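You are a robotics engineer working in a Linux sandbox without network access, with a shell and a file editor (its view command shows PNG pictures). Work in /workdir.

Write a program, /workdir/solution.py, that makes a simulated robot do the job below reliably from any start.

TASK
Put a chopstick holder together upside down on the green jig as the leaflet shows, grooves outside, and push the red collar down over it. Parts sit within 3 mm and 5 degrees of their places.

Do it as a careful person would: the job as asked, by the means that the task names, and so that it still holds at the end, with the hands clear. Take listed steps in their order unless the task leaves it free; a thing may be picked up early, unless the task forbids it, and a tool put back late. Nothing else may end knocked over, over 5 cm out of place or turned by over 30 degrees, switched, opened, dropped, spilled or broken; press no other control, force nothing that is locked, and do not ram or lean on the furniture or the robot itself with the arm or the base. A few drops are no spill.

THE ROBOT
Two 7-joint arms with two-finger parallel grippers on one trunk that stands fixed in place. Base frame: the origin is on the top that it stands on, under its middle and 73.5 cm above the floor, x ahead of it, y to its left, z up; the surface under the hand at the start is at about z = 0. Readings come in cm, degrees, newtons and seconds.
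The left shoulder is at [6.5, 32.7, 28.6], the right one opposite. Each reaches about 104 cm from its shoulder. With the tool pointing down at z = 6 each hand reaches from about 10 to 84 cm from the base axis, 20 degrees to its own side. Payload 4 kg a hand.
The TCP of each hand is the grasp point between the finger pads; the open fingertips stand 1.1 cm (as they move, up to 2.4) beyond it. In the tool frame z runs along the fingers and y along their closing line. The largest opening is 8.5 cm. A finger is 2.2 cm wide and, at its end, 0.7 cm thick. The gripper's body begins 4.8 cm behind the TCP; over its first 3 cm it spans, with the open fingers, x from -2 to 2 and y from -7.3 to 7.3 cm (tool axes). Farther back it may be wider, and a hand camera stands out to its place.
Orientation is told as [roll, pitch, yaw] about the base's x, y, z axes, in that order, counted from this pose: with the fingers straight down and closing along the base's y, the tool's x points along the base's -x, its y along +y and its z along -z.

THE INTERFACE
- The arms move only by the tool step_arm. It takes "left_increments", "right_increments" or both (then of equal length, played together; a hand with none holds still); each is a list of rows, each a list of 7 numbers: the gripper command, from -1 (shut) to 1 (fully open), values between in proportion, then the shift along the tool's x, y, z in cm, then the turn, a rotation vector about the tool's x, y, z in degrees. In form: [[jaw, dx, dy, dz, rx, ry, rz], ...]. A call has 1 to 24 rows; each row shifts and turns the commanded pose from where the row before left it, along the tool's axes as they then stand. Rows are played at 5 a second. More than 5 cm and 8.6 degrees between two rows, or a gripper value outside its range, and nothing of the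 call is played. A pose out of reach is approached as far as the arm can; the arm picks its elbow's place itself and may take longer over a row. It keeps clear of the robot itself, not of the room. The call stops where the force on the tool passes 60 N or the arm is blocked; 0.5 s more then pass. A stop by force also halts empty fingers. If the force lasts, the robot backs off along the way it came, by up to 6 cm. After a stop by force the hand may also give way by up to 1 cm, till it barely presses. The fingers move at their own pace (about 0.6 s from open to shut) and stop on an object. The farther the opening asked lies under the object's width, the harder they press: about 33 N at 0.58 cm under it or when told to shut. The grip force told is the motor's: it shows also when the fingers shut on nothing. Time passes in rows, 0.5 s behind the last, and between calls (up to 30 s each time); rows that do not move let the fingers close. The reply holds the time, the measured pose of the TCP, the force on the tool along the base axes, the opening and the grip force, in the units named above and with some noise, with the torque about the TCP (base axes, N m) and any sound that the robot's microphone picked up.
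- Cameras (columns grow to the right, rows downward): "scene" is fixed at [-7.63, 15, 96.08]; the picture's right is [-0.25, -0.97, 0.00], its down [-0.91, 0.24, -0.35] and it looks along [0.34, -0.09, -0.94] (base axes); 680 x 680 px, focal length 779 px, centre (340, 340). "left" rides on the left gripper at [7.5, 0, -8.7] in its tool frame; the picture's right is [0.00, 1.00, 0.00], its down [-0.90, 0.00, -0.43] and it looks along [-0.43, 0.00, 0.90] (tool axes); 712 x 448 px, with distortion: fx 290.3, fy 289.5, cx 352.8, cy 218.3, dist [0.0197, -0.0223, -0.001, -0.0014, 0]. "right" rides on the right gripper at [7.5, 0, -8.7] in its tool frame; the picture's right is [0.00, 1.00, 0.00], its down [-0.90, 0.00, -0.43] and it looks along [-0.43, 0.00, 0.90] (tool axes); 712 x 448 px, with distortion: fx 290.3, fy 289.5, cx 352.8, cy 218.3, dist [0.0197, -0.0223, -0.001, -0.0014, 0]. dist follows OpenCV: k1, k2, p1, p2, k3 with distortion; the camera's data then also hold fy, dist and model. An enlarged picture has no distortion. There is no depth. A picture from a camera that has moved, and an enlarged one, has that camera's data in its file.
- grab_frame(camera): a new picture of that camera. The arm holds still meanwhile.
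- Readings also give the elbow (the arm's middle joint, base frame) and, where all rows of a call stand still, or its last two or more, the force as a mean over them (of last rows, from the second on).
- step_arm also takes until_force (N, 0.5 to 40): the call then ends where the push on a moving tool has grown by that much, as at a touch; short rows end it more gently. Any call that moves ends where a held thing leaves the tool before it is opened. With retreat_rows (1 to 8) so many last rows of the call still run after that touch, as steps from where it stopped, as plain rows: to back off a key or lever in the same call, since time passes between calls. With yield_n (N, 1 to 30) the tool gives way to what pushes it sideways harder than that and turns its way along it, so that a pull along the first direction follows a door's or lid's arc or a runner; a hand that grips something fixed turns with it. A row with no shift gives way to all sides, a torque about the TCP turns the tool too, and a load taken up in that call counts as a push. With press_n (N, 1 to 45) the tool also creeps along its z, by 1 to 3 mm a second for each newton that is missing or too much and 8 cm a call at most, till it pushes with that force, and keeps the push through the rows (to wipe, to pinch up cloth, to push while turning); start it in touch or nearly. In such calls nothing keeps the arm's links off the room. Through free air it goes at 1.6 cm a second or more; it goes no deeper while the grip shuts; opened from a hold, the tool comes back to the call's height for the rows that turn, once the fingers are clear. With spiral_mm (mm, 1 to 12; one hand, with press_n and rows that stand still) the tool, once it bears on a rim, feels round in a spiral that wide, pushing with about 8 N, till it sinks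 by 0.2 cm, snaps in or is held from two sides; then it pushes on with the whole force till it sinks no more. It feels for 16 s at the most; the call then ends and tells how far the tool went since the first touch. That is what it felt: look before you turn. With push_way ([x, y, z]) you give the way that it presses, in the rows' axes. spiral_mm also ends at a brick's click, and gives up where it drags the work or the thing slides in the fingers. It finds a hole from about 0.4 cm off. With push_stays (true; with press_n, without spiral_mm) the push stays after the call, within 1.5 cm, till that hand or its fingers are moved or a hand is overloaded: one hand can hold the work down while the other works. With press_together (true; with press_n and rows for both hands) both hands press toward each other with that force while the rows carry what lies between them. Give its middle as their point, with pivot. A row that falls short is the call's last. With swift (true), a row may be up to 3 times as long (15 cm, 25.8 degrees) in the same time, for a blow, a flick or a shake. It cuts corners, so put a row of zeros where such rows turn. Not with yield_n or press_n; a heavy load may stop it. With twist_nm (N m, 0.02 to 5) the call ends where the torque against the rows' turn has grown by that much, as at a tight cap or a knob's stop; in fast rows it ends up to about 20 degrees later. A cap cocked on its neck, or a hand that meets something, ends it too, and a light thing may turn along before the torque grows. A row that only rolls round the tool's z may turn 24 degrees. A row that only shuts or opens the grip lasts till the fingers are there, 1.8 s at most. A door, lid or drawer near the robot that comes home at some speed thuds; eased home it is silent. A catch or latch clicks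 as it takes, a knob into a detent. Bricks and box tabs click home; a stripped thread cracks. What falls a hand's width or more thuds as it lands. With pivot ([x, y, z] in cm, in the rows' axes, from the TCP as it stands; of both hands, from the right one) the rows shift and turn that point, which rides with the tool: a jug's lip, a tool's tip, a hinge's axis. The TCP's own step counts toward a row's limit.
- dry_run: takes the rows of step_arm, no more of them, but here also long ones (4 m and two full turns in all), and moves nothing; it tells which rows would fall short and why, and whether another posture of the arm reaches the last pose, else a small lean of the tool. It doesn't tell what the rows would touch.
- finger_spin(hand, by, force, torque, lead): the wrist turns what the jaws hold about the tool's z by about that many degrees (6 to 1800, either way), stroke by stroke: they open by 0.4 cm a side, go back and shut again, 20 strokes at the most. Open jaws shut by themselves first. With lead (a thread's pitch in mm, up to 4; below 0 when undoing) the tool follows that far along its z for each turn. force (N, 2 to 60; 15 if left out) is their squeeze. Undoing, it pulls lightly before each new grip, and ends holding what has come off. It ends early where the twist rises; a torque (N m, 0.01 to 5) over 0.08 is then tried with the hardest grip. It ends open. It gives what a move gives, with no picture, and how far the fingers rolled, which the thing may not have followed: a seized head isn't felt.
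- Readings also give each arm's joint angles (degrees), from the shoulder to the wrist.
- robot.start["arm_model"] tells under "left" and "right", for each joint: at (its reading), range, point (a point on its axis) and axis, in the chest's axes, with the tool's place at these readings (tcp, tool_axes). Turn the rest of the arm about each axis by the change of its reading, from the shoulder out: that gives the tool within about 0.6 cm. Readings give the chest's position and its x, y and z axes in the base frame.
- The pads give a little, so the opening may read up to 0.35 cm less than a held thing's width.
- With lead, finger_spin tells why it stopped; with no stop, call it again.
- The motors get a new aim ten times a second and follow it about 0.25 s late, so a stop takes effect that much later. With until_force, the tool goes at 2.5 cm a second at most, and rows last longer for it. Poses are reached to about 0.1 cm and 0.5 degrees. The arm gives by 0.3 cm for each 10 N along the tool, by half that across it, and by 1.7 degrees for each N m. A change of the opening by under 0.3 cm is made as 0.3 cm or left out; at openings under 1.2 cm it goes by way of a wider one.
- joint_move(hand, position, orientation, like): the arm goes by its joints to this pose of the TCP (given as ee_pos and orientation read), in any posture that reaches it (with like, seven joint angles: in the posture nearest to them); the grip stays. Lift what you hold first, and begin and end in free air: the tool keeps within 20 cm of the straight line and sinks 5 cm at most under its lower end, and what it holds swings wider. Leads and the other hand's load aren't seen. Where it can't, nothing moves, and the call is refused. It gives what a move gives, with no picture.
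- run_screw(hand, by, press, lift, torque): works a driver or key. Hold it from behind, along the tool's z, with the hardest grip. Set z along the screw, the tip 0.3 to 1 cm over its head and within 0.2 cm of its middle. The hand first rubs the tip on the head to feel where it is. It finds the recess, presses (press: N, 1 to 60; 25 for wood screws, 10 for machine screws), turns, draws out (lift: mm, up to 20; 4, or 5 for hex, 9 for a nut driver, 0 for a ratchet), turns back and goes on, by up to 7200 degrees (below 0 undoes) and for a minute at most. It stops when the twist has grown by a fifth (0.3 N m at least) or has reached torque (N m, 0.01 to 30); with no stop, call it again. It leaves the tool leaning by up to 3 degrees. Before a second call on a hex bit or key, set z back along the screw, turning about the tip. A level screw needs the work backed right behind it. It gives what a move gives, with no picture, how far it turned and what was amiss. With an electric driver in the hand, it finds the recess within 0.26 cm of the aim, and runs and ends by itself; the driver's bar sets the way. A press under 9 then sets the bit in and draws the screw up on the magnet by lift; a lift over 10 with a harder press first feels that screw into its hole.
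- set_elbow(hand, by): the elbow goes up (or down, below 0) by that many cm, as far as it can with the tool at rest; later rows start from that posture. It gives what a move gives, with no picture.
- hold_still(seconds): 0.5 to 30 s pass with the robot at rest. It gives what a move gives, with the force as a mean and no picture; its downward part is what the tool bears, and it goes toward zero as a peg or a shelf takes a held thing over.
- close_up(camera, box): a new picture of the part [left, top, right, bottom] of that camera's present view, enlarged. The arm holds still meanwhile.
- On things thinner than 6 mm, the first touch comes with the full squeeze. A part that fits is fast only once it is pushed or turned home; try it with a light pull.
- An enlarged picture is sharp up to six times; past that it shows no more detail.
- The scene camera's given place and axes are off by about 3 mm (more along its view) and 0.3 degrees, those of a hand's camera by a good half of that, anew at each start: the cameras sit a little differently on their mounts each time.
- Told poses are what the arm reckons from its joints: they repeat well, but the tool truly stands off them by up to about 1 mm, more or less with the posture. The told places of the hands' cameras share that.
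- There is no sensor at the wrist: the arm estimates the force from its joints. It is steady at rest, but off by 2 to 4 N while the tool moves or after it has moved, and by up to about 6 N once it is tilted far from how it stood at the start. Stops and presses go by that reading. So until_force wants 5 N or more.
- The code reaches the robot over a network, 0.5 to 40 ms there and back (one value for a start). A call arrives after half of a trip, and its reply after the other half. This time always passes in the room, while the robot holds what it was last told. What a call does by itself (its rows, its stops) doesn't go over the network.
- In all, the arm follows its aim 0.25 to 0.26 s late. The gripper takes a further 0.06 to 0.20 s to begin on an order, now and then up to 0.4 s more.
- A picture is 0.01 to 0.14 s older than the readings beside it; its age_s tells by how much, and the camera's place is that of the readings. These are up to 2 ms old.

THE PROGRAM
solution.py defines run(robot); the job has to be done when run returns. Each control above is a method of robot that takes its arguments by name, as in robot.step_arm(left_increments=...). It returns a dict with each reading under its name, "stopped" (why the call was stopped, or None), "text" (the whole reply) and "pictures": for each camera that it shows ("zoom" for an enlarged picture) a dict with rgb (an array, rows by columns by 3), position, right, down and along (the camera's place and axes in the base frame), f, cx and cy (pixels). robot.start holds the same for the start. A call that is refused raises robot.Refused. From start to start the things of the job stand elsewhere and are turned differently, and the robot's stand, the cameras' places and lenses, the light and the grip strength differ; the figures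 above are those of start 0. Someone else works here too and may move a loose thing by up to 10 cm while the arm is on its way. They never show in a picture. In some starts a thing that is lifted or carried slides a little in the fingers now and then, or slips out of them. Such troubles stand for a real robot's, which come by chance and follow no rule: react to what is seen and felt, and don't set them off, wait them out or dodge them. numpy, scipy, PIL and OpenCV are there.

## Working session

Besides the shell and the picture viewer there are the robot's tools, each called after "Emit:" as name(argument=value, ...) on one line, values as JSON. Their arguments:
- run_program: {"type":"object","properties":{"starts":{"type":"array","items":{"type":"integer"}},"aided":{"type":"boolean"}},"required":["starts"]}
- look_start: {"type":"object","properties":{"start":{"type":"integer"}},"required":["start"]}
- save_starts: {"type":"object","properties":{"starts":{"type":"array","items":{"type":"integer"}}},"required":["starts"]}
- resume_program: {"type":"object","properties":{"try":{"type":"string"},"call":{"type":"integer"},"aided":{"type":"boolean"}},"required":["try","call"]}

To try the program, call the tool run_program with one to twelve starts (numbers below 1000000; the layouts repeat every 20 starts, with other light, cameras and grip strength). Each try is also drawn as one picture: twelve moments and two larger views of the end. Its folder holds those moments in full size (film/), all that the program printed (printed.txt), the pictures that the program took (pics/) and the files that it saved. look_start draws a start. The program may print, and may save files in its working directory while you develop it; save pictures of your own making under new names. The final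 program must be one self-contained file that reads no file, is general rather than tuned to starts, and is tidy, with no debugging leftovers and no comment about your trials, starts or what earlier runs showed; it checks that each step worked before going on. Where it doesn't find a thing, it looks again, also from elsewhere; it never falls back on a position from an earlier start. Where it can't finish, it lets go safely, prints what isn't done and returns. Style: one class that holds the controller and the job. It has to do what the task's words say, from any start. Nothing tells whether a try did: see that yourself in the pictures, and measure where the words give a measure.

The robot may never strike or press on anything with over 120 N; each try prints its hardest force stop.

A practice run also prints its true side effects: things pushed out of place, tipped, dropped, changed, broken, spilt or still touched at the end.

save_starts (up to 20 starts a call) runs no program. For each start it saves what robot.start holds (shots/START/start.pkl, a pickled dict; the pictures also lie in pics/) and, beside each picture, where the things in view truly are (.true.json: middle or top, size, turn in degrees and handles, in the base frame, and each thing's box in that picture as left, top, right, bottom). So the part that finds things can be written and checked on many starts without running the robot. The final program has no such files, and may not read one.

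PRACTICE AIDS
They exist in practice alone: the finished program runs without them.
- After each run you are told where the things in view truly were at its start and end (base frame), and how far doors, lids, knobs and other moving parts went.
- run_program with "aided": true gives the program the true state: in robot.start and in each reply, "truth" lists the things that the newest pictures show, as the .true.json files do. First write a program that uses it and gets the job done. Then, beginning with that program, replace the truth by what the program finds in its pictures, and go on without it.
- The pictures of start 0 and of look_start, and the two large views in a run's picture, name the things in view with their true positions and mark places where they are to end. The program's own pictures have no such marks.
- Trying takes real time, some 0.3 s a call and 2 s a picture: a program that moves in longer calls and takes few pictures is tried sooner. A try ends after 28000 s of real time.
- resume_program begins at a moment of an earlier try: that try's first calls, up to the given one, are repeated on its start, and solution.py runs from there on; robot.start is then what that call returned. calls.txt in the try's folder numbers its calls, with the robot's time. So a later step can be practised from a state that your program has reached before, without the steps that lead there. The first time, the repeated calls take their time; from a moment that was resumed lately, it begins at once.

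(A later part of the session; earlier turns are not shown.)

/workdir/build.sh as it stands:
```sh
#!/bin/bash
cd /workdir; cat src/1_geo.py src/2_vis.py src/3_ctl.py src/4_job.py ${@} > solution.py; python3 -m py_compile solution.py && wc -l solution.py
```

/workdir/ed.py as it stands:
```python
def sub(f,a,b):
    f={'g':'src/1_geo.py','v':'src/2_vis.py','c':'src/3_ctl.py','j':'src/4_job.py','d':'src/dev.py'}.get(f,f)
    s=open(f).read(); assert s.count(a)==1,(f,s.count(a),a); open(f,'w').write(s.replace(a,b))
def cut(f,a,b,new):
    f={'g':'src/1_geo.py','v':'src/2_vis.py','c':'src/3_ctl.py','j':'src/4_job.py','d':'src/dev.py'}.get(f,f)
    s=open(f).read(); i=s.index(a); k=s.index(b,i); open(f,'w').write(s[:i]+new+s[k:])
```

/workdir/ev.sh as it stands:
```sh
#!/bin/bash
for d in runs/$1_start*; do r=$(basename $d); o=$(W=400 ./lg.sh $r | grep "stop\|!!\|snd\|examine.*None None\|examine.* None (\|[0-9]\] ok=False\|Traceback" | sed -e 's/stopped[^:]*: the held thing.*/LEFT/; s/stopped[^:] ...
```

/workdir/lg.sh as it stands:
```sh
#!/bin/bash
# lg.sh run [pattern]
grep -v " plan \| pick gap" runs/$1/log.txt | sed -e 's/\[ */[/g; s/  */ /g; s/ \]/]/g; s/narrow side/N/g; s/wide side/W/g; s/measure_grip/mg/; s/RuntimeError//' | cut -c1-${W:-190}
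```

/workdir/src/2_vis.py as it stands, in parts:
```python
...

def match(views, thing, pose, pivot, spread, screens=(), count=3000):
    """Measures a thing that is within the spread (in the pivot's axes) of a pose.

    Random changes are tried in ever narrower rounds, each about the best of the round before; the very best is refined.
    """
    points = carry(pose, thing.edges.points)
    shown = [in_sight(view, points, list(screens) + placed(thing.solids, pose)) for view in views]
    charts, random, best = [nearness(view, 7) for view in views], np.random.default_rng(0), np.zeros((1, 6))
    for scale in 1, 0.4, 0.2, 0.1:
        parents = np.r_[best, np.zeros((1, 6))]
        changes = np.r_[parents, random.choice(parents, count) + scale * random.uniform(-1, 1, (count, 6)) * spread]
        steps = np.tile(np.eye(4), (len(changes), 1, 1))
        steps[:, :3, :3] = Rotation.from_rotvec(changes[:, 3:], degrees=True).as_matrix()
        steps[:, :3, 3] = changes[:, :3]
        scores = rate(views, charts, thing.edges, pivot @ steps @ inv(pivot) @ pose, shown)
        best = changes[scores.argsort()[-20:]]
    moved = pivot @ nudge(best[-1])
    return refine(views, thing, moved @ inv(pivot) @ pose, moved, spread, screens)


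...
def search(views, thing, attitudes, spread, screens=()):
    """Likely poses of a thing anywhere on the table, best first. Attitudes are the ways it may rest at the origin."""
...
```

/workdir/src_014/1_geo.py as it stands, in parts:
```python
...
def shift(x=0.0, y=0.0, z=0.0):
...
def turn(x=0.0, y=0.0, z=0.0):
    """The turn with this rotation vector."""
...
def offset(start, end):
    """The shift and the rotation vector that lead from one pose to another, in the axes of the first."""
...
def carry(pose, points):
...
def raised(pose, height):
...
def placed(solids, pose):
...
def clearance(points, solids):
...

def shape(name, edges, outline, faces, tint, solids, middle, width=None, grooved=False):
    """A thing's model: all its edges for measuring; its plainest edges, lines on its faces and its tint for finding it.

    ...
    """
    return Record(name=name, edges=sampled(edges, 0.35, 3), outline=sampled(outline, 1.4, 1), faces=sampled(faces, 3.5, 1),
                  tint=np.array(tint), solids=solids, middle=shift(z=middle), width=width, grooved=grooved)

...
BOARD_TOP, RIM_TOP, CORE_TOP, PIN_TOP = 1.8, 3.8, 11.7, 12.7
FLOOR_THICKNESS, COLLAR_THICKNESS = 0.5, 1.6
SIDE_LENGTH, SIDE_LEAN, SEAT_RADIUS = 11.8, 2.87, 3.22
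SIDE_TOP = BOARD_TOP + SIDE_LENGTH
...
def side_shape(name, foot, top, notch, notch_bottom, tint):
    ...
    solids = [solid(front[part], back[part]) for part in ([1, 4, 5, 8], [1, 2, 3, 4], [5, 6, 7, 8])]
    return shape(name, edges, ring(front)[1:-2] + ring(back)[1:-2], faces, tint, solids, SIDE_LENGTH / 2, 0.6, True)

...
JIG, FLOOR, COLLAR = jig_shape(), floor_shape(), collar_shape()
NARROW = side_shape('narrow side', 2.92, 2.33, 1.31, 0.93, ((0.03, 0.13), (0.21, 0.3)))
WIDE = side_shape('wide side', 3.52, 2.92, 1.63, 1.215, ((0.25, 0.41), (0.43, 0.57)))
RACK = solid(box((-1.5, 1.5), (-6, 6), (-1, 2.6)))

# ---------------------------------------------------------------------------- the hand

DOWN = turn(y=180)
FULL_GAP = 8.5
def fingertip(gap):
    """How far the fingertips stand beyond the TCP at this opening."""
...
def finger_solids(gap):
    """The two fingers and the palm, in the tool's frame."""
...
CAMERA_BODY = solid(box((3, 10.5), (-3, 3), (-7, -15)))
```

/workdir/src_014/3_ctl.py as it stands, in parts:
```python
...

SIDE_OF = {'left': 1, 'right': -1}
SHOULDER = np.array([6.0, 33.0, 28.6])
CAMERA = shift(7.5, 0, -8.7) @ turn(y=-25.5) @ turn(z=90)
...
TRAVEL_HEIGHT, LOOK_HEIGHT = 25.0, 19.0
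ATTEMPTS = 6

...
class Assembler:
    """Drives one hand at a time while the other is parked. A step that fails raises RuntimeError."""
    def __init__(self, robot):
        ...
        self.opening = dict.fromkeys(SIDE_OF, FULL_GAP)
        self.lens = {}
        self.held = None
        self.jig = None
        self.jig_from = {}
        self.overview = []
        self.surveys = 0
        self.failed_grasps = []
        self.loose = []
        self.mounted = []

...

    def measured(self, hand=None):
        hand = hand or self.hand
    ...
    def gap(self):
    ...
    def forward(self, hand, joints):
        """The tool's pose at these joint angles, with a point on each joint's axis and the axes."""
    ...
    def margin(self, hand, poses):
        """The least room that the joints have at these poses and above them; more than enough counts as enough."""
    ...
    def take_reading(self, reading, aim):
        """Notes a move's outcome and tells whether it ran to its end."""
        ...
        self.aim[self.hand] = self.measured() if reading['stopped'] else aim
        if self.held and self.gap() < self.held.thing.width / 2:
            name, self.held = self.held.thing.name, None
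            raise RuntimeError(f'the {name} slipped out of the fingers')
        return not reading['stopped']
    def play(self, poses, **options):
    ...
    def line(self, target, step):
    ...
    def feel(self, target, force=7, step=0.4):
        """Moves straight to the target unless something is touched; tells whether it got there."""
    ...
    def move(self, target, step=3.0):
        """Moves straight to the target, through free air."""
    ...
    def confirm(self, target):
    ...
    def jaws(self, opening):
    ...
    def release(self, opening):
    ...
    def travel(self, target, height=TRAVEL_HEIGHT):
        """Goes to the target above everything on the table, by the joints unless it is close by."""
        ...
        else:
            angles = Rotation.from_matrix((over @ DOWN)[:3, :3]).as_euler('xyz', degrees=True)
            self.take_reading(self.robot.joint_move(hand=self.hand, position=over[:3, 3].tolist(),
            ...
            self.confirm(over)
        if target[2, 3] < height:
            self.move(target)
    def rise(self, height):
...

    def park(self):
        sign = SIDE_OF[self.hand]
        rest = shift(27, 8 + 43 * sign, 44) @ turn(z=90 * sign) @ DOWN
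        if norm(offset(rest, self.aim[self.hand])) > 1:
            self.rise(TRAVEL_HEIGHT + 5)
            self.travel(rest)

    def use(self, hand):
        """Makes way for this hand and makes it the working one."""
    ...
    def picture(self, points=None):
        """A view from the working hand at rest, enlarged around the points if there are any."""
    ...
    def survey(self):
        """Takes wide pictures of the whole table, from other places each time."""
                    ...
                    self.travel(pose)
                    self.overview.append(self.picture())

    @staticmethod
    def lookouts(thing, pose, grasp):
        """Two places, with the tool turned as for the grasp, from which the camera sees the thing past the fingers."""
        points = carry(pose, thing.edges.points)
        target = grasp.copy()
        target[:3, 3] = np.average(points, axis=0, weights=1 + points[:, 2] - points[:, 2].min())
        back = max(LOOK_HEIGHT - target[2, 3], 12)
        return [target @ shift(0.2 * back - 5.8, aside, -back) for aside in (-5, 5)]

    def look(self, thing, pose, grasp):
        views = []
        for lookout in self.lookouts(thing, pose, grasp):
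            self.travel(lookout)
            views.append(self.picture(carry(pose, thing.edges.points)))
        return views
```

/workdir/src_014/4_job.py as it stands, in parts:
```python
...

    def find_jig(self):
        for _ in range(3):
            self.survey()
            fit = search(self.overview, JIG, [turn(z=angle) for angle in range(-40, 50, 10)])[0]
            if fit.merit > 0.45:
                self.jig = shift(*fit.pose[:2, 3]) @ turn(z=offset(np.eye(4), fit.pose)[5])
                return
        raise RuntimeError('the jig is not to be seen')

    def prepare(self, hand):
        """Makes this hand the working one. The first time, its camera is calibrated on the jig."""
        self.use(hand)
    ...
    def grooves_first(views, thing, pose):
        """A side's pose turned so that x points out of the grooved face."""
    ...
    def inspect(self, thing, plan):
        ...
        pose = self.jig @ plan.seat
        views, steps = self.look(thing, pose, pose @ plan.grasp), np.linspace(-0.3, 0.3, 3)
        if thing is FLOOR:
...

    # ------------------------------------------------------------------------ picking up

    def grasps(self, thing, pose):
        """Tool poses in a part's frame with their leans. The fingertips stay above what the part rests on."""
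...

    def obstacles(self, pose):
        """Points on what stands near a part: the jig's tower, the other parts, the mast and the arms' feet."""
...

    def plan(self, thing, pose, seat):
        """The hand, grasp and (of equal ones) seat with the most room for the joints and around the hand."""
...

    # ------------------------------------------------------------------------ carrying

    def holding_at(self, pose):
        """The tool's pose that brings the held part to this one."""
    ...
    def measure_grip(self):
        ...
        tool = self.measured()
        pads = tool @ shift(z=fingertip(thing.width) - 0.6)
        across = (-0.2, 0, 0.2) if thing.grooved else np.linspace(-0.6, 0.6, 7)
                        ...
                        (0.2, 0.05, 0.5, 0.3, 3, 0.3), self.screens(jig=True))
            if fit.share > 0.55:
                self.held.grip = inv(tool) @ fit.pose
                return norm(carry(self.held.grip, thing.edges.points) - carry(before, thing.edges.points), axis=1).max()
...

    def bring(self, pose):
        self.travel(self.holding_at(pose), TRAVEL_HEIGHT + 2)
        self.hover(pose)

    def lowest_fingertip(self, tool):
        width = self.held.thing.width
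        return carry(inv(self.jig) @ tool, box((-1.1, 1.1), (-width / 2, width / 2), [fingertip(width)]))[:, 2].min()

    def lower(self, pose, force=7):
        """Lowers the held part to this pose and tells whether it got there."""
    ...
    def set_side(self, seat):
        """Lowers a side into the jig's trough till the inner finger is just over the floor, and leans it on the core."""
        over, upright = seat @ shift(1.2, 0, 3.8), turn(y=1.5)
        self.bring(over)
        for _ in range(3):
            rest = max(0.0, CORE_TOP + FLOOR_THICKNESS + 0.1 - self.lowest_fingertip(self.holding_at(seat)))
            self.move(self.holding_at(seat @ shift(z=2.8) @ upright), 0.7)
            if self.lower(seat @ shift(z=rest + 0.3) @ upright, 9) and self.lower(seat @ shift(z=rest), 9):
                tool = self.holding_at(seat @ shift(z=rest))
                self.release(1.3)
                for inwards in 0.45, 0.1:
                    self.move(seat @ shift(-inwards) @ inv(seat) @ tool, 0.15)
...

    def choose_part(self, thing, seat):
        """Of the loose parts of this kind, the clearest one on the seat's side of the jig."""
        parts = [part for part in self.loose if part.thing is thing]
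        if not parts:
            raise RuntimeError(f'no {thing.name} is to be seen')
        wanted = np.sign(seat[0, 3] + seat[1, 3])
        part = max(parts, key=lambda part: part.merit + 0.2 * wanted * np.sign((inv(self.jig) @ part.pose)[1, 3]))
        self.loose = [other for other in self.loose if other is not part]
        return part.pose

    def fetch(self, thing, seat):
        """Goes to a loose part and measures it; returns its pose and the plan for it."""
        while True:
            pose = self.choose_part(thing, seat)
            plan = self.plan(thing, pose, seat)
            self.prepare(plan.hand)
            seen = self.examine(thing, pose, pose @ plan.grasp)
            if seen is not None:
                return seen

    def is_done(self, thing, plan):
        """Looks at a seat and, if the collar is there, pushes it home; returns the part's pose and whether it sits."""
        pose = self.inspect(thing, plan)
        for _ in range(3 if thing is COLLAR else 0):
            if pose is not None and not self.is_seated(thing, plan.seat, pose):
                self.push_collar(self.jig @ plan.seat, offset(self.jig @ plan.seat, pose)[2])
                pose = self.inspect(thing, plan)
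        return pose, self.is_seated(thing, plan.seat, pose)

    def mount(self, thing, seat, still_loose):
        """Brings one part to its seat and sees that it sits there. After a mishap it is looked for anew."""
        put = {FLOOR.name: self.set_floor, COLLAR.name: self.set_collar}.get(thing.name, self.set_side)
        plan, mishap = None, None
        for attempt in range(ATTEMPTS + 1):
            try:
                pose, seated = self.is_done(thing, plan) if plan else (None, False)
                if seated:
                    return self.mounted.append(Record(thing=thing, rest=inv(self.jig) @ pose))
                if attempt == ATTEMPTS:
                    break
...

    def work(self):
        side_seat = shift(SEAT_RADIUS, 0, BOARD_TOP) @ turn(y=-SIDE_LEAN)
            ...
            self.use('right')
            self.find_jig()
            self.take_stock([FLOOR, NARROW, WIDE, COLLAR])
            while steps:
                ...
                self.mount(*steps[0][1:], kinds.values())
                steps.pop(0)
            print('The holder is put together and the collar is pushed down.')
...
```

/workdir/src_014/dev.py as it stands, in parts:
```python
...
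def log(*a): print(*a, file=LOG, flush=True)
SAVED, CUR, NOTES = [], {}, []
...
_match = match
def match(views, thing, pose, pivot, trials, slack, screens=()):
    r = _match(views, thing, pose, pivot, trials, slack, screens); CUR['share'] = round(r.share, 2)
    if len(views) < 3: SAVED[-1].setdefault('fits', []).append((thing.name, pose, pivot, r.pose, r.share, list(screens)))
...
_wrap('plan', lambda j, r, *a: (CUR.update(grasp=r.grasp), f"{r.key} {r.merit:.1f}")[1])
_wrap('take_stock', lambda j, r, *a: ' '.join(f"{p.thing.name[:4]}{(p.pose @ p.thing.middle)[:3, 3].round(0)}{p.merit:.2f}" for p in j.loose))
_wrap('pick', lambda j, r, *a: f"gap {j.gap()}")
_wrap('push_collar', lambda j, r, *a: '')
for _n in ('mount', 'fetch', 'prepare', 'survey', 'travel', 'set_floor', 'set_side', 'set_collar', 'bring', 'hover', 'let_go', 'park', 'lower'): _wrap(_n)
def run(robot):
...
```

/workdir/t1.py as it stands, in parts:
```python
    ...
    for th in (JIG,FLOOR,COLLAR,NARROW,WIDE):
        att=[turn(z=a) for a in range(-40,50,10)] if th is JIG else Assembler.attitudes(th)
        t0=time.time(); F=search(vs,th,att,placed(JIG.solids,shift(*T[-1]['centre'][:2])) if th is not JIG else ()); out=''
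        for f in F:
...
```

```bash
cd /workdir && python3 - <<'E'
from ed import *
# ---- controller
sub('c',"SIDE_OF = {'left': 1, 'right': -1}\n","SIDE_OF, OTHER = {'left': 1, 'right': -1}, {'left': 'right', 'right': 'left'}\nPARKED = {'left': (-40, -6, 0, 88, 0, 98, 50), 'right': (0, -30, 0, 48, 0, 110, 90)}\n")
sub('c',"ATTEMPTS = 6","ATTEMPTS = 8")
sub('c',"        self.lens = {}\n        self.held = None\n","        self.loads = dict.fromkeys(SIDE_OF)\n        self.lens = {}\n")
sub('c',"        self.overview = []\n        self.surveys = 0","        self.surveys = 0")
sub('c',"        self.loose = []\n","        self.stands = {}\n        self.loose = []\n")
sub('c',"    def measured(self","""    @property
    def held(self):
        return self.loads[self.hand]

    def measured(self""")
sub('c',"""        if self.held and self.gap() < self.held.thing.width / 2:
            name, self.held = self.held.thing.name, None
""","""        if self.held and self.gap() < self.held.width / 2:
            name, self.loads[self.hand] = self.held.thing.name, None
""")
sub('c',"""        self.held = None
        self.jaws(opening)
""","""        self.loads[self.hand] = None
        self.jaws(min(opening, FULL_GAP))

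    def swing(self, target, joints):
        angles = Rotation.from_matrix((target @ DOWN)[:3, :3]).as_euler('xyz', degrees=True)
        self.take_reading(self.robot.joint_move(hand=self.hand, position=target[:3, 3].tolist(),
                                                orientation=angles.tolist(), like=joints.tolist()), target)
        self.confirm(target)
""")
cut('c',"            angles = Rotation.from_matrix((over","        if target[2, 3] < height","            self.swing(over, joints)\n")
cut('c',"    def park(self","    def use(self",'''    def park(self):
        joints = np.array(PARKED[self.hand], float)
        rest = self.forward(self.hand, joints)[0]
        if norm(offset(rest, self.aim[self.hand])) > 1:
            self.rise(TRAVEL_HEIGHT + 5)
            self.swing(rest, joints)

''')
sub('c',"        self.overview = []\n        for hand","        views = []\n        for hand")
sub('c',"                    self.overview.append(self.picture())\n","                    views.append(self.picture())\n        return views\n")
# ---- geometry
sub('g',"def shape(name, edges, outline, faces, tint, solids, middle, width=None, grooved=False):","def shape(name, edges, outline, faces, tint, solids, middle, width=None, foot=None):")
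sub('g',"middle=shift(z=middle), width=width, grooved=grooved)","middle=shift(z=middle), width=width, foot=foot, grooved=bool(foot))")
sub('g',"SIDE_LENGTH / 2, 0.6, True)","SIDE_LENGTH / 2, 0.6, 2 * foot)")
# ---- job
cut('j',"    def find_jig","    def prepare",'''    def find_jig(self):
        """Finds the jig and returns the wide views that show it."""
        for _ in range(3):
            views = self.survey()
            fit = search(views, JIG, [turn(z=angle) for angle in range(-40, 50, 10)], (0.6, 0.6, 0.1, 0.3, 0.3, 7))[0]
            if fit.merit > 0.45:
                self.jig = shift(*fit.pose[:2, 3]) @ turn(z=offset(np.eye(4), fit.pose)[5])
                return views
        raise RuntimeError('the jig is not to be seen')

''')
cut('j',"    @staticmethod\n    def attitudes","    @staticmethod\n    def grooves_first",'''    @staticmethod
    def attitudes(thing, propped):
        """The ways in which a thing may rest on its stand or flat on the table, or else propped on something."""
        flat = (turn(y=-90) if thing.grooved else np.eye(4)) @ inv(thing.middle)
        slopes = [(0, angle) for angle in (-38, -25, -12, 0, 12, 25, 38)] + [(angle, 0) for angle in (-30, -15, 15, 30)]
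        rests = [(turn(*slope) @ flat, base) for slope, base in product(slopes, (0, BOARD_TOP))] + [(flat, RIM_TOP)]
        if not propped:
            rests = [(flat, 0)] + [(flat, 1.6)] * (thing is FLOOR) + [(np.eye(4), 1.2)] * thing.grooved
        poses = [shift(z=base - carry(pose, thing.edges.points)[:, 2].min()) @ pose for pose, base in rests]
        return [turn(z=angle) @ pose for pose in poses for angle in range(0, 360 if thing.grooved else 180, 12)]

    def take_stock(self, views, things, propped=False):
        """Notes where the wide views show these things, away from the jig's core."""
        spread = (0.8, 0.8, 0.8, 10, 10, 8) if propped else (0.6, 0.6, 0.1, 0.5, 0.5, 8)
        self.loose = [part for part in self.loose if all(part.thing is not thing for thing in things)]
        for thing in things:
            for fit in search(views, thing, self.attitudes(thing, propped), spread, self.screens(jig=True)):
                if fit.merit > 0.33 and norm(fit.middle[:2] - self.jig[:2, 3]) > 4:
                    self.loose.append(Record(thing=thing, pose=fit.pose, merit=fit.merit))

    def examine(self, thing, pose, grasp):
        """Measures a loose thing from close by; None if it is not there."""
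        views = self.look(thing, pose, grasp)
        screens = self.screens(jig=True) + placed([RACK] * (thing.grooved and not is_fallen(thing, pose)), pose)
        fit = match(views, thing, pose, shift(*(pose @ thing.middle)[:3, 3]), (1.1, 1.1, 0.6, 5, 5, 5), screens)
        return self.grooves_first(views, thing, fit.pose) if fit.share > 0.55 else None

''')
cut('j',"        views, steps = self.look(thing, pose, pose @ plan.grasp)","    # ------------------------------------------------------------------------ picking up",'''        views = self.look(thing, pose, pose @ plan.grasp)
        if thing is FLOOR:
            spread = 0.3, 0.3, 0.8, 3, 3, 45
        elif thing is COLLAR:
            pose, spread = pose @ shift(z=1.7), (0.3, 0.3, 2.7, 4, 4, 2)
        else:
            pose, spread = pose @ shift(z=0.7) @ turn(y=1.5), (0.15, 0.3, 1, 6, 2, 1)
        fit = match(views, thing, pose, pose, spread, self.screens(jig=True))
        bare_core = thing is FLOOR and fit.pose[2, 3] < CORE_TOP - 0.3
        return fit.pose if fit.share > 0.58 and not bare_core else None

''')
sub('g',"# ---------------------------------------------------------------------------- the hand",'''def is_fallen(thing, pose):
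    return thing.grooved and pose[2, 2] < 0.7


# ---------------------------------------------------------------------------- the hand''')
cut('j',"    def grasps(self","    def obstacles",'''    def on_jig(self, pose):
        return norm(pose[:2, 3] - self.jig[:2, 3]) < 4.5 and pose[2, 3] < SIDE_TOP

    def grasps(self, thing, pose):
        """Tool poses in a part's frame, with their leans and the part's width between the fingers.

        The fingertips stay above what the part rests on. A fallen side is taken by its edges, the camera at its foot.
        """
        if is_fallen(thing, pose):
            face = turn(z=0 if pose[2, 0] > 0 else 180) @ turn(y=90)
            sites = [(shift(z=along) @ face @ shift(z=-0.22) @ turn(z=180), thing.foot - 0.1 * (along - 1.1))
                     for along in (5.5, 4, 6.5, 2.5)]
        elif thing.grooved:
            depth = 1.3 if self.on_jig(pose) else 2.1
            sites = [(turn(z=angle) @ shift(-0.8, 0, SIDE_LENGTH - depth), thing.width) for angle in (90, -90)]
        elif thing is FLOOR:
            under = 0.7 if self.on_pedestal(pose) else -0.08
            sites = [(turn(z=angle) @ shift(z=-under), thing.width) for angle in range(0, 360, 90)]
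        else:
            sites = [(turn(z=angle) @ shift(6.4, 0, 0.15), thing.width) for angle in (0, 180)]
        for lean, (site, width) in product((0, -8, 8, -16, 16, -24, 24), sites):
            corner = 1.1 * np.sin(np.radians(abs(lean)))
            yield site @ shift(z=corner) @ turn(y=lean) @ shift(z=fingertip(width)) @ DOWN, abs(lean), width

    def on_pedestal(self, pose):
        """Whether the floor lies level at its pedestal's height, off the jig's board."""
        return abs(pose[2, 3] - 1.6) < 0.3 and pose[2, 2] > 0.995 and abs((inv(self.jig) @ pose)[:2, 3]).max() > 11

''')
cut('j',"    def plan(self","    # ------------------------------------------------------------------------ carrying",'''    def destinations(self, thing, pose, seat, hand, grasp):
        """Where a grasp may take a part: its seat, in any of its equal turns, or for a fallen side a meeting of the hands.

        Each comes with the room that the joints have there.
        """
        if is_fallen(thing, pose):
            sign, taker = SIDE_OF[hand], OTHER[hand]
            for aside in sorted((-8, -4, 0, 4), key=lambda y: -abs(y - self.jig[1, 3])):
                tool = shift(31, aside, 23) @ turn(x=-45 * sign) @ turn(z=-90 * sign) @ DOWN
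                meeting = tool @ inv(grasp)
                takes = [meeting @ turn(z=angle) @ shift(z=SIDE_LENGTH) @ DOWN for angle in (90, -90)]
                rooms = [self.margin(taker, [take] + self.lookouts(thing, meeting, take)) for take in takes]
                yield meeting, min(5, self.margin(hand, [tool, tool @ shift(z=-7)]), *rooms)
        else:
            for angle in range(0, 360, {FLOOR.name: 90, COLLAR.name: 180}.get(thing.name, 360)):
                rest = seat @ turn(z=angle)
                put = self.jig @ rest @ grasp
                yield rest, self.margin(hand, [put] + self.lookouts(thing, self.jig @ rest, put))

    def plan(self, thing, pose, seat, hands=('left', 'right')):
        """The hand, grasp and destination with the most room for the joints and around the hand."""
        obstacles, best = self.obstacles(pose), None
        for (number, (grasp, lean, width)), hand in product(enumerate(self.grasps(thing, pose)), hands):
            pick, key = pose @ grasp, (thing.name, hand, number)
            body = finger_solids(min(FULL_GAP, width + 2))[::2] + [CAMERA_BODY]
            merit = 2 * min(3, clearance(carry(inv(pick), obstacles), body)) - 0.3 * lean + (hand == self.hand)
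            merit -= 0.1 * max(0, norm(pick[:2, 3] - SHOULDER[:2] * (1, SIDE_OF[hand])) - 55)
            merit -= 8 * self.failed_grasps.count(key)
            if best and merit + 10 <= best.merit:
                continue
            room = self.margin(hand, [pick] + self.lookouts(thing, pose, pick))
            for rest, there in self.destinations(thing, pose, seat, hand, grasp) if room > 1 else ():
                if there > 1 and (not best or merit + min(room, there) > best.merit):
                    best = Record(merit=merit + min(room, there), hand=hand, grasp=grasp, width=width, seat=rest, key=key)
        if not best:
            raise RuntimeError(f'no hand can reach the {thing.name}')
        return best

    def pick(self, thing, pose, plan):
        """Closes the fingers on a part, without moving it yet."""
        grasp = pose @ plan.grasp
        self.failed_grasps.append(plan.key)
        self.travel(raised(grasp @ shift(z=-5), LOOK_HEIGHT))
        self.jaws(min(FULL_GAP, plan.width + (2.2 if thing is COLLAR else 1.4)))
        self.move(grasp @ shift(z=-3.5))
        if not self.feel(grasp) and norm(offset(grasp, self.measured())[:3]) > 0.25:
            raise RuntimeError(f'the fingers met something on their way to the {thing.name}')
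        self.jaws(0)
        if abs(self.gap() - plan.width + 0.05) > 0.25:
            raise RuntimeError(f'the fingers did not close on the {thing.name}')
        self.failed_grasps.pop()
        self.loads[self.hand] = Record(thing=thing, grip=inv(plan.grasp), width=plan.width, source=pose)

    def pass_over(self, thing, pose, seat, plan):
        """Picks a fallen side up by its edges and gives it to the other hand; returns that hand's plan."""
        giver, taker, meeting = plan.hand, OTHER[plan.hand], plan.seat
        self.pick(thing, pose, plan)
        self.bring(meeting)
        self.hand = taker
        pose = self.examine(thing, meeting, meeting @ self.plan(thing, meeting, seat, [taker]).grasp)
        if pose is None:
            raise RuntimeError(f'the {thing.name} is not seen in the {giver} hand')
        taking = self.plan(thing, pose, seat, [taker])
        self.pick(thing, pose, taking)
        self.held.source = self.stands.get(thing.name, self.loads[giver].source)
        self.hand = giver
        self.release(plan.width + 1.4)
        self.move(self.aim[giver] @ shift(z=-7), 1.5)
        self.prepare(taker)
        return taking

''')
cut('j',"        pads = tool @ shift","            if fit.share > 0.55:\n                self.held.grip",'''        pads = tool @ shift(z=fingertip(self.held.width) - 0.6)
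        across, roll = (0.2, 0.3) if self.held.width < 1 else (0.5, 4 if self.held.width > 3 else 0.3)
        for slide, tilt in (0.6, 6), (0.9, 35):
            fit = match([view], thing, tool @ shift(z=slide - 0.3) @ before, pads,
                        (across, 0.08, slide, roll, tilt, 0.4), self.screens(jig=True))
''')
sub('j',"""    def bring(self, pose):
""","""    def bring(self, pose):
        \"\"\"Draws the held part up out of where it rests, and carries it to this pose.\"\"\"
        self.move(shift(z=3) @ self.aim[self.hand], 1)
""")
sub('j',"        width = self.held.thing.width\n","        width = self.held.width\n")
cut('j',"        over, upright = seat @ shift(1.2","            if self.lower(seat @ shift(z=rest + 0.3)",'''        over, upright = seat @ shift(1.2, 0, 3.8), turn(y=1.5)
        in_trough = self.on_jig(self.measured() @ self.held.grip)
        if not in_trough:
            self.bring(over)
        for attempt in range(3):
            rest = max(0.0, CORE_TOP + FLOOR_THICKNESS + 0.1 - self.lowest_fingertip(self.holding_at(seat)))
            if attempt or not in_trough:
                self.move(self.holding_at(seat @ shift(z=2.8) @ upright), 0.7)
''')
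cut('j',"    def choose_part","    def is_done",'''    def choose_part(self, thing, seat):
        """Of the loose parts of this kind, the clearest one on the seat's side of the jig."""
        parts = [part for part in self.loose if part.thing is thing]
        if not parts:
            return None
        wanted = np.sign(seat[0, 3] + seat[1, 3])
        part = max(parts, key=lambda part: part.merit + 0.2 * wanted * np.sign((inv(self.jig) @ part.pose)[1, 3]))
        self.loose = [other for other in self.loose if other is not part]
        return part.pose

    def find_loose(self, thing, seat):
        """Visits the noted parts of this kind till one is really there, and returns its pose; else None."""
        while (pose := self.choose_part(thing, seat)) is not None:
            try:
                plan = self.plan(thing, pose, seat)
            except RuntimeError:
                continue
            if is_fallen(thing, pose):
                self.prepare(OTHER[plan.hand])
            self.prepare(plan.hand)
            pose = self.examine(thing, pose, pose @ plan.grasp)
            if pose is not None:
                return pose
        return None

    def fetch(self, thing, seat):
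        """The pose of a loose part of this kind. If none is where it was noted, the table is searched anew."""
        pose = self.find_loose(thing, seat)
        if pose is None:
            views = self.survey()
            for propped in False, True:
                if pose is None:
                    self.take_stock(views, [thing], propped)
                    pose = self.find_loose(thing, seat)
        if pose is None:
            raise RuntimeError(f'no {thing.name} is to be seen within reach')
        return pose

''')
cut('j',"    def mount(self","    def work(self",'''    def mount(self, thing, seat):
        """Brings one part to its seat and sees that it sits there. After a mishap it is looked for anew."""
        put = {FLOOR.name: self.set_floor, COLLAR.name: self.set_collar}.get(thing.name, self.set_side)
        plan, mishap = None, None
        for attempt in range(ATTEMPTS + 1):
            try:
                pose, seated = self.is_done(thing, plan) if plan else (None, False)
                if seated:
                    return self.mounted.append(Record(thing=thing, rest=inv(self.jig) @ pose))
                if attempt == ATTEMPTS:
                    break
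                if pose is None:
                    pose = self.fetch(thing, seat)
                    self.loose.append(Record(thing=thing, pose=pose, merit=1.0))
                first = self.plan(thing, pose, seat)
                self.prepare(first.hand)
                if is_fallen(thing, pose):
                    plan = self.pass_over(thing, pose, seat, first)
                else:
                    plan = first
                    self.pick(thing, pose, plan)
                    self.stands.setdefault(thing.name, pose)
                put(self.jig @ plan.seat)
                self.loose = [part for part in self.loose if part.pose is not pose]
                mishap = f'the {thing.name} does not sit in its place'
            except (RuntimeError, self.robot.Refused) as error:
                mishap = error
                self.let_go()
        raise RuntimeError(mishap)

    def let_go(self):
        """Sets down what is held where it came from, and takes the working hand up and away."""
        if self.loads[OTHER[self.hand]]:
            self.release(max(self.opening[self.hand], self.gap() + 1.4))
            self.move(self.aim[self.hand] @ shift(z=-7), 1.5)
            self.use(OTHER[self.hand])
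        for _ in range(3):
            try:
                if self.held:
                    self.bring(shift(z=3.5) @ self.held.source)
                    if self.lower(self.held.source):
                        self.release(self.held.width + 0.8)
            except (RuntimeError, self.robot.Refused):
                continue
        if self.held:
            self.lower(self.held.source)
        self.release(max(self.opening[self.hand], self.gap() + 0.8))
        self.play(self.line(raised(self.aim[self.hand], TRAVEL_HEIGHT), 1.5))

''')
cut('j',"            self.find_jig()\n","                steps.pop(0)","""            self.take_stock(self.find_jig(), [FLOOR, NARROW, WIDE, COLLAR])
            while steps:
                self.mount(*steps[0][1:])
""")
# ---- dev
sub('d',"""def match(views, thing, pose, pivot, trials, slack, screens=()):
    r = _match(views, thing, pose, pivot, trials, slack, screens)""","""def match(views, thing, pose, pivot, spread, screens=(), count=3000):
    r = _match(views, thing, pose, pivot, spread, screens, count)""")
sub('d',"""lambda j, r, *a: ' '.join(f"{p.thing.name[:4]}{(p.pose @ p.thing.middle)[:3, 3].round(0)}{p.merit:.2f}" for p in j.loose))""",
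"""lambda j, r, v, th, *a: str(a) + ' '.join(f"{p.thing.name[:2]}{(p.pose @ p.thing.middle)[:3, 3].round().astype(int)}{p.merit:.2f}" for p in j.loose if any(p.thing is t for t in th)))""")
sub('d',"'set_collar', 'bring'","'set_collar', 'pass_over', 'bring'")
E
cat > src/dev_drop.py <<'E'

DROP = os.environ.get('X') if False else None
_bring = Assembler.bring
def _dropping(self, pose):
    name = self.held.thing.name
    rng = CUR.setdefault('rng', np.random.default_rng(int(self.robot.start['pictures']['scene']['rgb'].sum())))
    todo = CUR.setdefault('todo', dict(DROPS))
    if todo.get(name, 0) and self.held.width == self.held.thing.width and not self.on_jig(self.held.source) and 'let_go' not in CUR['stack'] and not CUR.pop('skip', 0):
        todo[name] -= 1; CUR['skip'] = 1
        self.move(shift(z=3) @ self.aim[self.hand], 1)
        a, b = self.aim[self.hand], raised(self.holding_at(pose), 27)
        u = rng.uniform(-0.3, 1)
        self.move(raised(a, 27 + min(0, u) * 25))
        if u > 0: self.move(shift(*(u * (b - self.aim[self.hand])[:3, 3])) @ self.aim[self.hand])
        at = self.aim[self.hand][:3, 3]
        self.release(self.held.width + 1); self.robot.hold_still(seconds=2)
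        T = self.robot.grab_frame(camera='scene').get('truth') or []
        log('DROP', name, at - self.jig[:3, 3], [(np.array(t['centre']) - self.jig[:3, 3], t['yaw'], t['tilt']) for t in T if name in t['name']])
        self.jaws(0)
        raise RuntimeError('test drop')
    return _bring(self, pose)
Assembler.bring = _dropping
DROPS = {'narrow side': 1, 'wide side': 1, 'collar': 1, 'floor': 1}
E
sed -i '/^DROP = /d' src/dev_drop.py
sed -i "s/F=search(vs,th,att,/F=search(vs,th,att,(0.6, 0.6, 0.1, 0.5, 0.5, 8),/; s/Assembler.attitudes(th)/Assembler.attitudes(th,False)/" t1.py; python3 t1.py 014_start44 014_start46; ./build.sh src/dev.py src/dev_drop.py
```

```text
44 jig          6.0s  0.61*0.31 0.21 0.20 0.20
44 floor        2.3s  0.66*0.36 0.44(38,42) 0.38(40,-20) 0.38(28,5) 0.31
44 collar       3.6s  0.74*0.46 0.10 0.07 0.07 0.07
44 narrow side  6.4s  0.62*0.31 0.52(39,-17) 0.51*0.20 0.50(28,8) 0.47(39,-7) 0.38(32,17)
44 wide side    6.4s  0.61*0.25 0.53*0.35 0.39(39,29) 0.39(39,-7) 0.26 0.24 0.15
46 jig          5.9s  0.82*0.16 0.26 0.24 0.20 0.20
46 floor        2.7s  0.81*0.16 0.46(38,20) 0.38(38,-24) 0.38(28,-1) 0.33
46 collar       3.4s  0.91*0.14 0.20 0.17 0.16 0.12 0.09
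46 narrow side  5.7s  0.67*0.19 0.66*0.18 0.61(39,24) 0.55(39,33) 0.51(39,-12) 0.34(32,11) 0.32
46 wide side    6.3s  0.70*0.19 0.69*0.18 0.42(39,24) 0.41(39,-12)
1184 solution.py
```

```bash
cd /workdir && python3 - <<'E'
from ed import *
cut('j',"    def attitudes","    def take_stock",'''    def attitudes(thing, state):
        """The ways in which a thing may rest: 'ready' as it is laid out, 'flat' on the table or 'propped' on something."""
        flat = (turn(y=-90) if thing.grooved else np.eye(4)) @ inv(thing.middle)
        slopes = [(0, angle) for angle in (-38, -25, -12, 0, 12, 25, 38)] + [(angle, 0) for angle in (-30, -15, 15, 30)]
        rests = {'ready': [(np.eye(4), 1.2)] if thing.grooved else [(flat, 1.6 * (thing is FLOOR))],
                 'flat': [(flat, 0)],
                 'propped': [(turn(*slope) @ flat, base) for slope, base in product(slopes, (0, BOARD_TOP))] + [(flat, RIM_TOP)]}
        poses = [shift(z=base - carry(pose, thing.edges.points)[:, 2].min()) @ pose for pose, base in rests[state]]
        around = 360 if thing.grooved and state != 'ready' else 180
        return [turn(z=angle) @ pose for pose in poses for angle in range(0, around, 12)]

''')
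sub('j',"things, propped=False):","things, state='ready'):")
sub('j',"if propped else (0.6","if state == 'propped' else (0.6")
sub('j',"self.attitudes(thing, propped)","self.attitudes(thing, state)")
sub('j',"for propped in False, True:","for state in 'ready', 'flat', 'propped':")
sub('j',"[thing], propped)","[thing], state)")
E
sed -i "s/attitudes(th,False)/attitudes(th,'ready')/" t1.py; python3 t1.py 014_start44 | tail -2; ./build.sh src/dev.py src/dev_drop.py
```

```text
44 narrow side  2.4s  0.65*0.32 0.51*0.20 0.34(38,35) 0.31 0.23 0.21
44 wide side    2.5s  0.61*0.25 0.53*0.35 0.29 0.22
1185 solution.py
```

Emit:
run_program(starts=[48,52,56,57], aided=true)

```text
start 48: the program ran to its end; ended at 813 s after 395 calls; force stops 3, the hardest at 75 N; side effects: none; picture: runs/016_start48/film.png
truly, at the start (base frame, cm): wide side middle [39.0, 23.0, 7.1], turned -90.0 degrees; narrow side middle [39.0, 33.5, 7.1], turned -90.0 degrees; wide side middle [39.0, -11.0, 7.1], turned -90.0 degrees; narrow side middle [39.0, -21.5, 7.1], turned -90.0 degrees; square floor middle [27.0, 25.0, 1.9], turned -70.0 degrees; red collar middle [24.0, -27.1, 0.8], turned 46.0 degrees; leaflet middle [55.3, 11.8, 13.3], turned -93.0 degrees; g clamp middle [64.0, 53.0, 1.3], turned -70.0 degrees
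truly, at the end (base frame, cm): wide side middle [39.0, 23.0, 7.1], turned -90.0 degrees; narrow side middle [35.6, 9.2, 7.7], turned 180.0 degrees; wide side middle [39.0, -11.0, 7.1], turned -90.0 degrees; narrow side middle [37.9, -16.1, 9.3], turned -90.0 degrees; square floor middle [35.1, 6.0, 12.0], turned -180.0 degrees; red collar middle [24.0, -27.1, 0.8], turned 46.0 degrees
Not done: the right narrow side, the near wide side, the far wide side, the collar (the left hand was stopped: stopped in row 5 (left hand): the force on the tool passed its limit at 60 N (the readings are from after the stop); the commanded pose is now the measured one).
['test drop', 'test drop', 'right hand was stopped: stopped in', 'fingers met something on their way', 'left hand was stopped: stopped in ', 'left hand did not reach its pose', 'fingers met something on their way', 'fingers met something on their way', 'left hand was stopped: stopped in ', 'left hand was stopped: stopped in ']

start 52: the program ran to its end; ended at 1246 s after 648 calls; force stops 4, the hardest at 68 N; side effects: none; picture: runs/016_start52/film.png
truly, at the start (base frame, cm): wide side middle [39.0, 23.0, 7.1], turned -90.0 degrees; narrow side middle [39.0, 33.5, 7.1], turned -90.0 degrees; wide side middle [39.0, -11.0, 7.1], turned -90.0 degrees; narrow side middle [39.0, -21.5, 7.1], turned -90.0 degrees; square floor middle [27.0, 25.0, 1.9], turned -70.0 degrees; red collar middle [21.8, -27.4, 0.8], turned -24.0 degrees; leaflet middle [55.4, 1.2, 13.3], turned -86.0 degrees; g clamp middle [64.0, 53.0, 1.3], turned -70.0 degrees
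truly, at the end (base frame, cm): wide side middle [39.0, 23.0, 7.1], turned -90.0 degrees; narrow side middle [35.1, 9.2, 7.7], turned 180.0 degrees; wide side middle [39.2, -11.0, 7.1], turned -90.0 degrees; narrow side middle [37.6, -11.5, 7.0], turned -90.0 degrees; square floor middle [35.0, 6.1, 12.0], turned 74.0 degrees; red collar middle [21.8, -27.4, 0.8], turned -24.0 degrees
Not done: the right narrow side, the near wide side, the far wide side, the collar (the left hand was stopped: stopped in row 5 (left hand): the force on the tool passed its limit at 64 N (the readings are from after the stop); the commanded pose is now the measured one).
['test drop', 'floor slipped out of fingers', 'fingers met something on their way', 'fingers met something on their way', 'test drop', 'fingers did not close on narrow si', 'fingers met something on their way', 'right hand was stopped: stopped in', 'right hand was stopped: stopped in', 'right hand did not reach its pose', 'left hand was stopped: stopped in ', 'left hand was stopped: stopped in ', 'left hand was stopped: stopped in ']

start 56: the program ran to its end; ended at 901 s after 440 calls; force stops 4, the hardest at 75 N; side effects: none; picture: runs/016_start56/film.png
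truly, at the start (base frame, cm): wide side middle [39.0, 23.0, 7.1], turned -90.0 degrees; narrow side middle [39.0, 33.5, 7.1], turned -90.0 degrees; wide side middle [39.0, -11.0, 7.1], turned -90.0 degrees; narrow side middle [39.0, -21.5, 7.1], turned -90.0 degrees; square floor middle [27.0, 25.0, 1.9], turned -70.0 degrees; red collar middle [22.3, -17.8, 0.8], turned -30.0 degrees; leaflet middle [58.9, 3.1, 13.3], turned -81.0 degrees; g clamp middle [64.0, 53.0, 1.3], turned -70.0 degrees
truly, at the end (base frame, cm): wide side middle [39.0, 23.0, 7.1], turned -90.0 degrees; narrow side middle [35.2, 9.2, 7.7], turned 180.0 degrees; wide side middle [39.0, -11.0, 7.1], turned -90.0 degrees; narrow side middle [34.2, -9.0, 2.6], turned 90.0 degrees; square floor middle [35.1, 5.9, 12.0], turned -179.0 degrees; red collar middle [22.3, -17.8, 0.8], turned -30.0 degrees; leaflet middle [58.9, 3.1, 13.3], turned -81.0 degrees
Not done: the right narrow side, the near wide side, the far wide side, the collar (the fingers met something on their way to the narrow side).
The hand could not be parked (it found no way there; nothing moved).
['test drop', 'test drop', 'left hand was stopped: stopped in ', 'left hand was stopped: stopped in ', 'left hand was stopped: stopped in ', 'left hand was stopped: stopped in ', 'fingers met something on their way', 'fingers met something on their way', 'fingers met something on their way', 'fingers met something on their way', 'it found no way there; nothing mov']

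start 57: the program ran to its end; ended at 1175 s after 550 calls; force stops 3, the hardest at 69 N; side effects: none; picture: runs/016_start57/film.png
truly, at the start (base frame, cm): wide side middle [39.0, 13.0, 7.1], turned -90.0 degrees; narrow side middle [39.0, 23.5, 7.1], turned -90.0 degrees; wide side middle [39.0, -21.0, 7.1], turned -90.0 degrees; narrow side middle [39.0, -31.5, 7.1], turned -90.0 degrees; square floor middle [27.0, 15.0, 1.9], turned -70.0 degrees; red collar middle [15.1, -13.4, 0.8], turned -116.0 degrees; leaflet middle [56.2, -0.5, 13.3], turned -84.0 degrees
truly, at the end (base frame, cm): wide side middle [39.0, 13.0, 7.1], turned -90.0 degrees; narrow side middle [35.0, -1.1, 7.7], turned 180.0 degrees; wide side middle [39.0, -21.0, 7.1], turned -90.0 degrees; narrow side middle [44.9, -21.0, 0.3], turned 5.0 degrees; square floor middle [34.9, -4.0, 12.0], turned -91.0 degrees; red collar middle [15.1, -13.4, 0.8], turned -116.0 degrees
Not done: the right narrow side, the near wide side, the far wide side, the collar (the left hand did not reach its pose).
['test drop', 'test drop', 'fingers met something on their way', 'fingers did not close on narrow si', 'right hand was stopped: stopped in', 'right hand was stopped: stopped in', 'right hand was stopped: stopped in', 'fingers met something on their way', 'left hand did not reach its pose', 'left hand did not reach its pose', 'left hand did not reach its pose']
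```

```bash
cd /workdir; for s in 48 57; do echo == $s; W=170 ./lg.sh 016_start$s | sed -n '/DROP N/,$p' | sed 's/stopped in row.*the force on the tool/F/; s/array//g' | head -22; done; for s in 48 52 56 57; do grep DROP runs/016_start$s/log.txt | sed 's/array//g; s/  */ /g'; done
```

```text
== 48
DROP N [2.88 -21.3 27.] [(([-0.02, 2.86, 7.7]), 180.0, 3), (([2.88, -22.14, 9.3]), -90.0, 0)]
 !! 176 342.8 mount/set_side ('test drop')
185 353s v34-36 r inspect N 0.4 None ok=False 
193 362s v36-38 r examine N 0.38 None (0.02, 0.19) 
202 376s v38-40 l examine N 0.27 None (0.02, 0.19) 
230 428s v48-48 r take_stock ('ready',)na[39 -16 7]0.51
237 451s v48-50 r examine N 0.4 None (0.02, 0.19) 
237 451s v50-50 r take_stock ('flat',)na[29 4 0]0.57 na[40 33 0]0.53 na[29 8 0]0.52 na[32 11 0]0.43 na[32 0 0]0.39
246 490s v50-52 r examine N 0.6 [-0.89 0.13 0.61 2.4 -0.07 176.46] (0.01, None) TRUE [-0.02 2.86 7.7] y180.0 t3 err [-6.39 -0.21 -8.23]
 stop 249 pass_over/pick [28.91, 8.82, 12.16] [-0.2, -2.7, 3.6] F passed its limit 
 !! 249 499.5 mount/pass_over/pick ('the right hand was stopped: F passed its limit at 60 N (the readings are from afte
258 523s v52-54 r inspect N 0.43 None ok=False 
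267 551s v54-56 r examine N 0.59 [-0.63 -0.09 1.11 0.05 4.29 -3.58] (None, 0.01) TRUE [-0.02 3.16 7.7] y180.0 t0 err [-6.35 0.58 -7.99]
 stop 271 pass_over/pick [28.05, 10.51, 4.9] [-1.0, -2.2, 3.1] F changed by as muc
 !! 271 561.6 mount/pass_over/pick ('the fingers met something on their way to the N')
280 585s v56-58 r inspect N 0.46 None ok=False 
289 614s v58-60 r examine N 0.6 [-0.15 0.01 -0.37 0.05 -1.84 -3.54] (None, 0.01) TRUE [-0.02 3.16 7.7] y180.0 t0 err [-6.39 0.21 -7.64]
 stop 295 pass_over/pick [27.3, 6.35, 9.11] [-6.5, -7.4, -1.2] F passed its limit a
 !! 295 641.4 mount/pass_over/pick ('the left hand was stopped: F passed its limit at 75 N (the readings are from after 
 !! 298 645.7 mount/inspect/prepare/park ('the left hand did not reach its pose')
308 660s v60-62 r inspect N 0.31 None ok=False 
319 681s v62-64 l examine N 0.61 [-0.12 -0.07 -0.03 0.22 0.03 177.36] (None, 0.06) TRUE [0.32 3.22 7.7] y180.0 t0 err [-6.75 0.18 -7.52]
== 57
DROP N [3.99 -26.65 24.87] [(([0.05, 2.89, 7.7]), 180.0, 3), (([11.05, -17.01, 0.3]), 5.0, 90)]
 !! 347 689.7 mount/set_side ('test drop')
356 699s v78-80 r inspect N 0.46 None ok=False 
364 708s v80-82 r examine N 0.3 None (0.01, 0.23) 
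372 723s v82-84 r examine N 0.38 None (0.01, 0.23) 
391 760s v89-89 l take_stock ('ready',)na[52 -13 7]0.44
399 783s v89-91 r examine N 0.46 None (0.01, 0.23) 
399 783s v91-91 r take_stock ('flat',)na[46 -21 0]0.68 na[46 -18 0]0.54 na[39 -22 0]0.53 na[32 2 0]0.47 na[32 -10 0]0.43
408 814s v91-93 r examine N 0.89 [-0.14 -0.09 0.1 -0.31 0.29 0.86] (0.35, None) TRUE [11.05 -17.01 0.3] y5.0 t90 err [-0.09 0.01 -0.05]
 stop 412 pass_over/pick [45.89, -20.4, 2.8] [-0.3, 0.9, 0.2] F changed by as muc
 !! 412 823.3 mount/pass_over/pick ('the fingers met something on their way to the N')
421 845s v93-95 r inspect N 0.54 None ok=False 
430 868s v95-97 r examine N 0.84 [0.01 0.01 -0.02 -0.05 0.1 -0.26] (0.37, None) TRUE [11.05 -17.01 0.3] y5.0 t90 err [-0.07 -0.01 -0.03]
 !! 435 880.2 mount/pass_over/pick ('the fingers did not close on the N')
444 902s v97-99 r inspect N 0.41 None ok=False 
453 928s v99-101 r examine N 0.85 [-0.07 -1.12 0.14 0.06 -0.26 -0.05] (0.36, None) TRUE [9.95 -17.01 0.3] y5.0 t90 err [-0.1 0.04 -0.12]
 stop 456 pass_over/pick [45.57, -22.8, 9.6] [-0.1, -0.8, -0.4] F passed its limit 
 !! 456 938.1 mount/pass_over/pick ('the right hand was stopped: F passed its limit at 67 N (the readings are from afte
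465 959s v101-103 r inspect N 0.37 None ok=False 
474 984s v103-105 r examine N 0.9 [-0.03 0.02 -0.01 0.04 0.43 0.21] (0.37, None) TRUE [9.95 -17.01 0.3] y5.0 t90 err [-0.09 0.03 -0.11]
 stop 477 pass_over/pick [45.5, -21.28, 9.76] [0.0, -0.8, -0.1] F passed its limit 
 !! 477 993.4 mount/pass_over/pick ('the right hand was stopped: F passed its limit at 67 N (the readings are from afte
DROP floor [-8.02 19.02 19.57] [(([-8.02, 18.86, 1.9 ]), -70.0, 0)]
DROP narrow side [ 2.88 -21.3 27. ] [(([-0.02, 2.86, 7.7 ]), 180.0, 3), (([ 2.88, -22.14, 9.3 ]), -90.0, 0)]
DROP floor [-0.62 1.49 27. ] [(([-0.75, 17.98, 1. ]), 96.0, 164)]
DROP narrow side [ 1.81 -16.15 27. ] []
DROP floor [-8.02 19.04 22.43] [(([-8.04, 19.04, 1.9 ]), -71.0, 0)]
DROP narrow side [-0.66 -4.38 27. ] [(([-0.04, 3.24, 7.7 ]), 180.0, 0), (([ -0.84, -14.96, 2.6 ]), 90.0, 93)]
DROP floor [-8.01 18.98 25.78] [(([-5.55, 20.09, 1.3 ]), -89.0, 28)]
DROP narrow side [ 3.99 -26.65 24.87] [(([0.05, 2.89, 7.7 ]), 180.0, 3), (([ 11.05, -17.01, 0.3 ]), 5.0, 90)]
```

```bash
cd /workdir && cat > src/dev_deep.py <<'E'

def run(robot):
    np.set_printoptions(precision=1, suppress=True)
    j = Assembler(robot); j.hand = 'left'; j.park(); j.hand = 'right'
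    def truth():
        T = robot.grab_frame(camera='right')['truth']
        T = [t for t in T if t['name'] == 'wide side']
        return min(T, key=lambda t: t['centre'][1]) if T else None
    t = min([t for t in robot.start['truth'] if t['name'] == 'wide side'], key=lambda t: t['centre'][1])
    out = []
    for k in range(9):
        g = shift(t['centre'][0], t['centre'][1], 13 - 5.0 + fingertip(.6)) @ turn(z=90) @ DOWN
        j.travel(shift(z=10) @ g); j.jaws(2.4); j.feel(g, 8, .6); j.jaws(0)
        ok = j.play(j.line(shift(z=12) @ g, 1.5) + [shift(z=12) @ g] * 0) and j.play(j.line(shift(-6, 0, 12) @ g, 1.5)) and j.play(j.line(shift(z=12) @ g, 1.5))
        t2 = truth(); z = j.measured()[2, 3] - g[2, 3]
        if not ok or j.gap() < .3:
            out.append(('OUT', round(z, 1), t2 and (t2['centre'], t2['tilt'])))
            if not t2 or abs(t2['centre'][2] - 7.1) > .2: break
        else:
            s = 7.1 + z - t2['centre'][2]; out.append(round(float(s), 1))
            j.feel(shift(z=s) @ g, 8, .6)
        j.jaws(2.4); j.move(shift(z=10) @ g)
    print(out)
E
./build.sh src/dev_deep.py
```

```text
1122 solution.py
```

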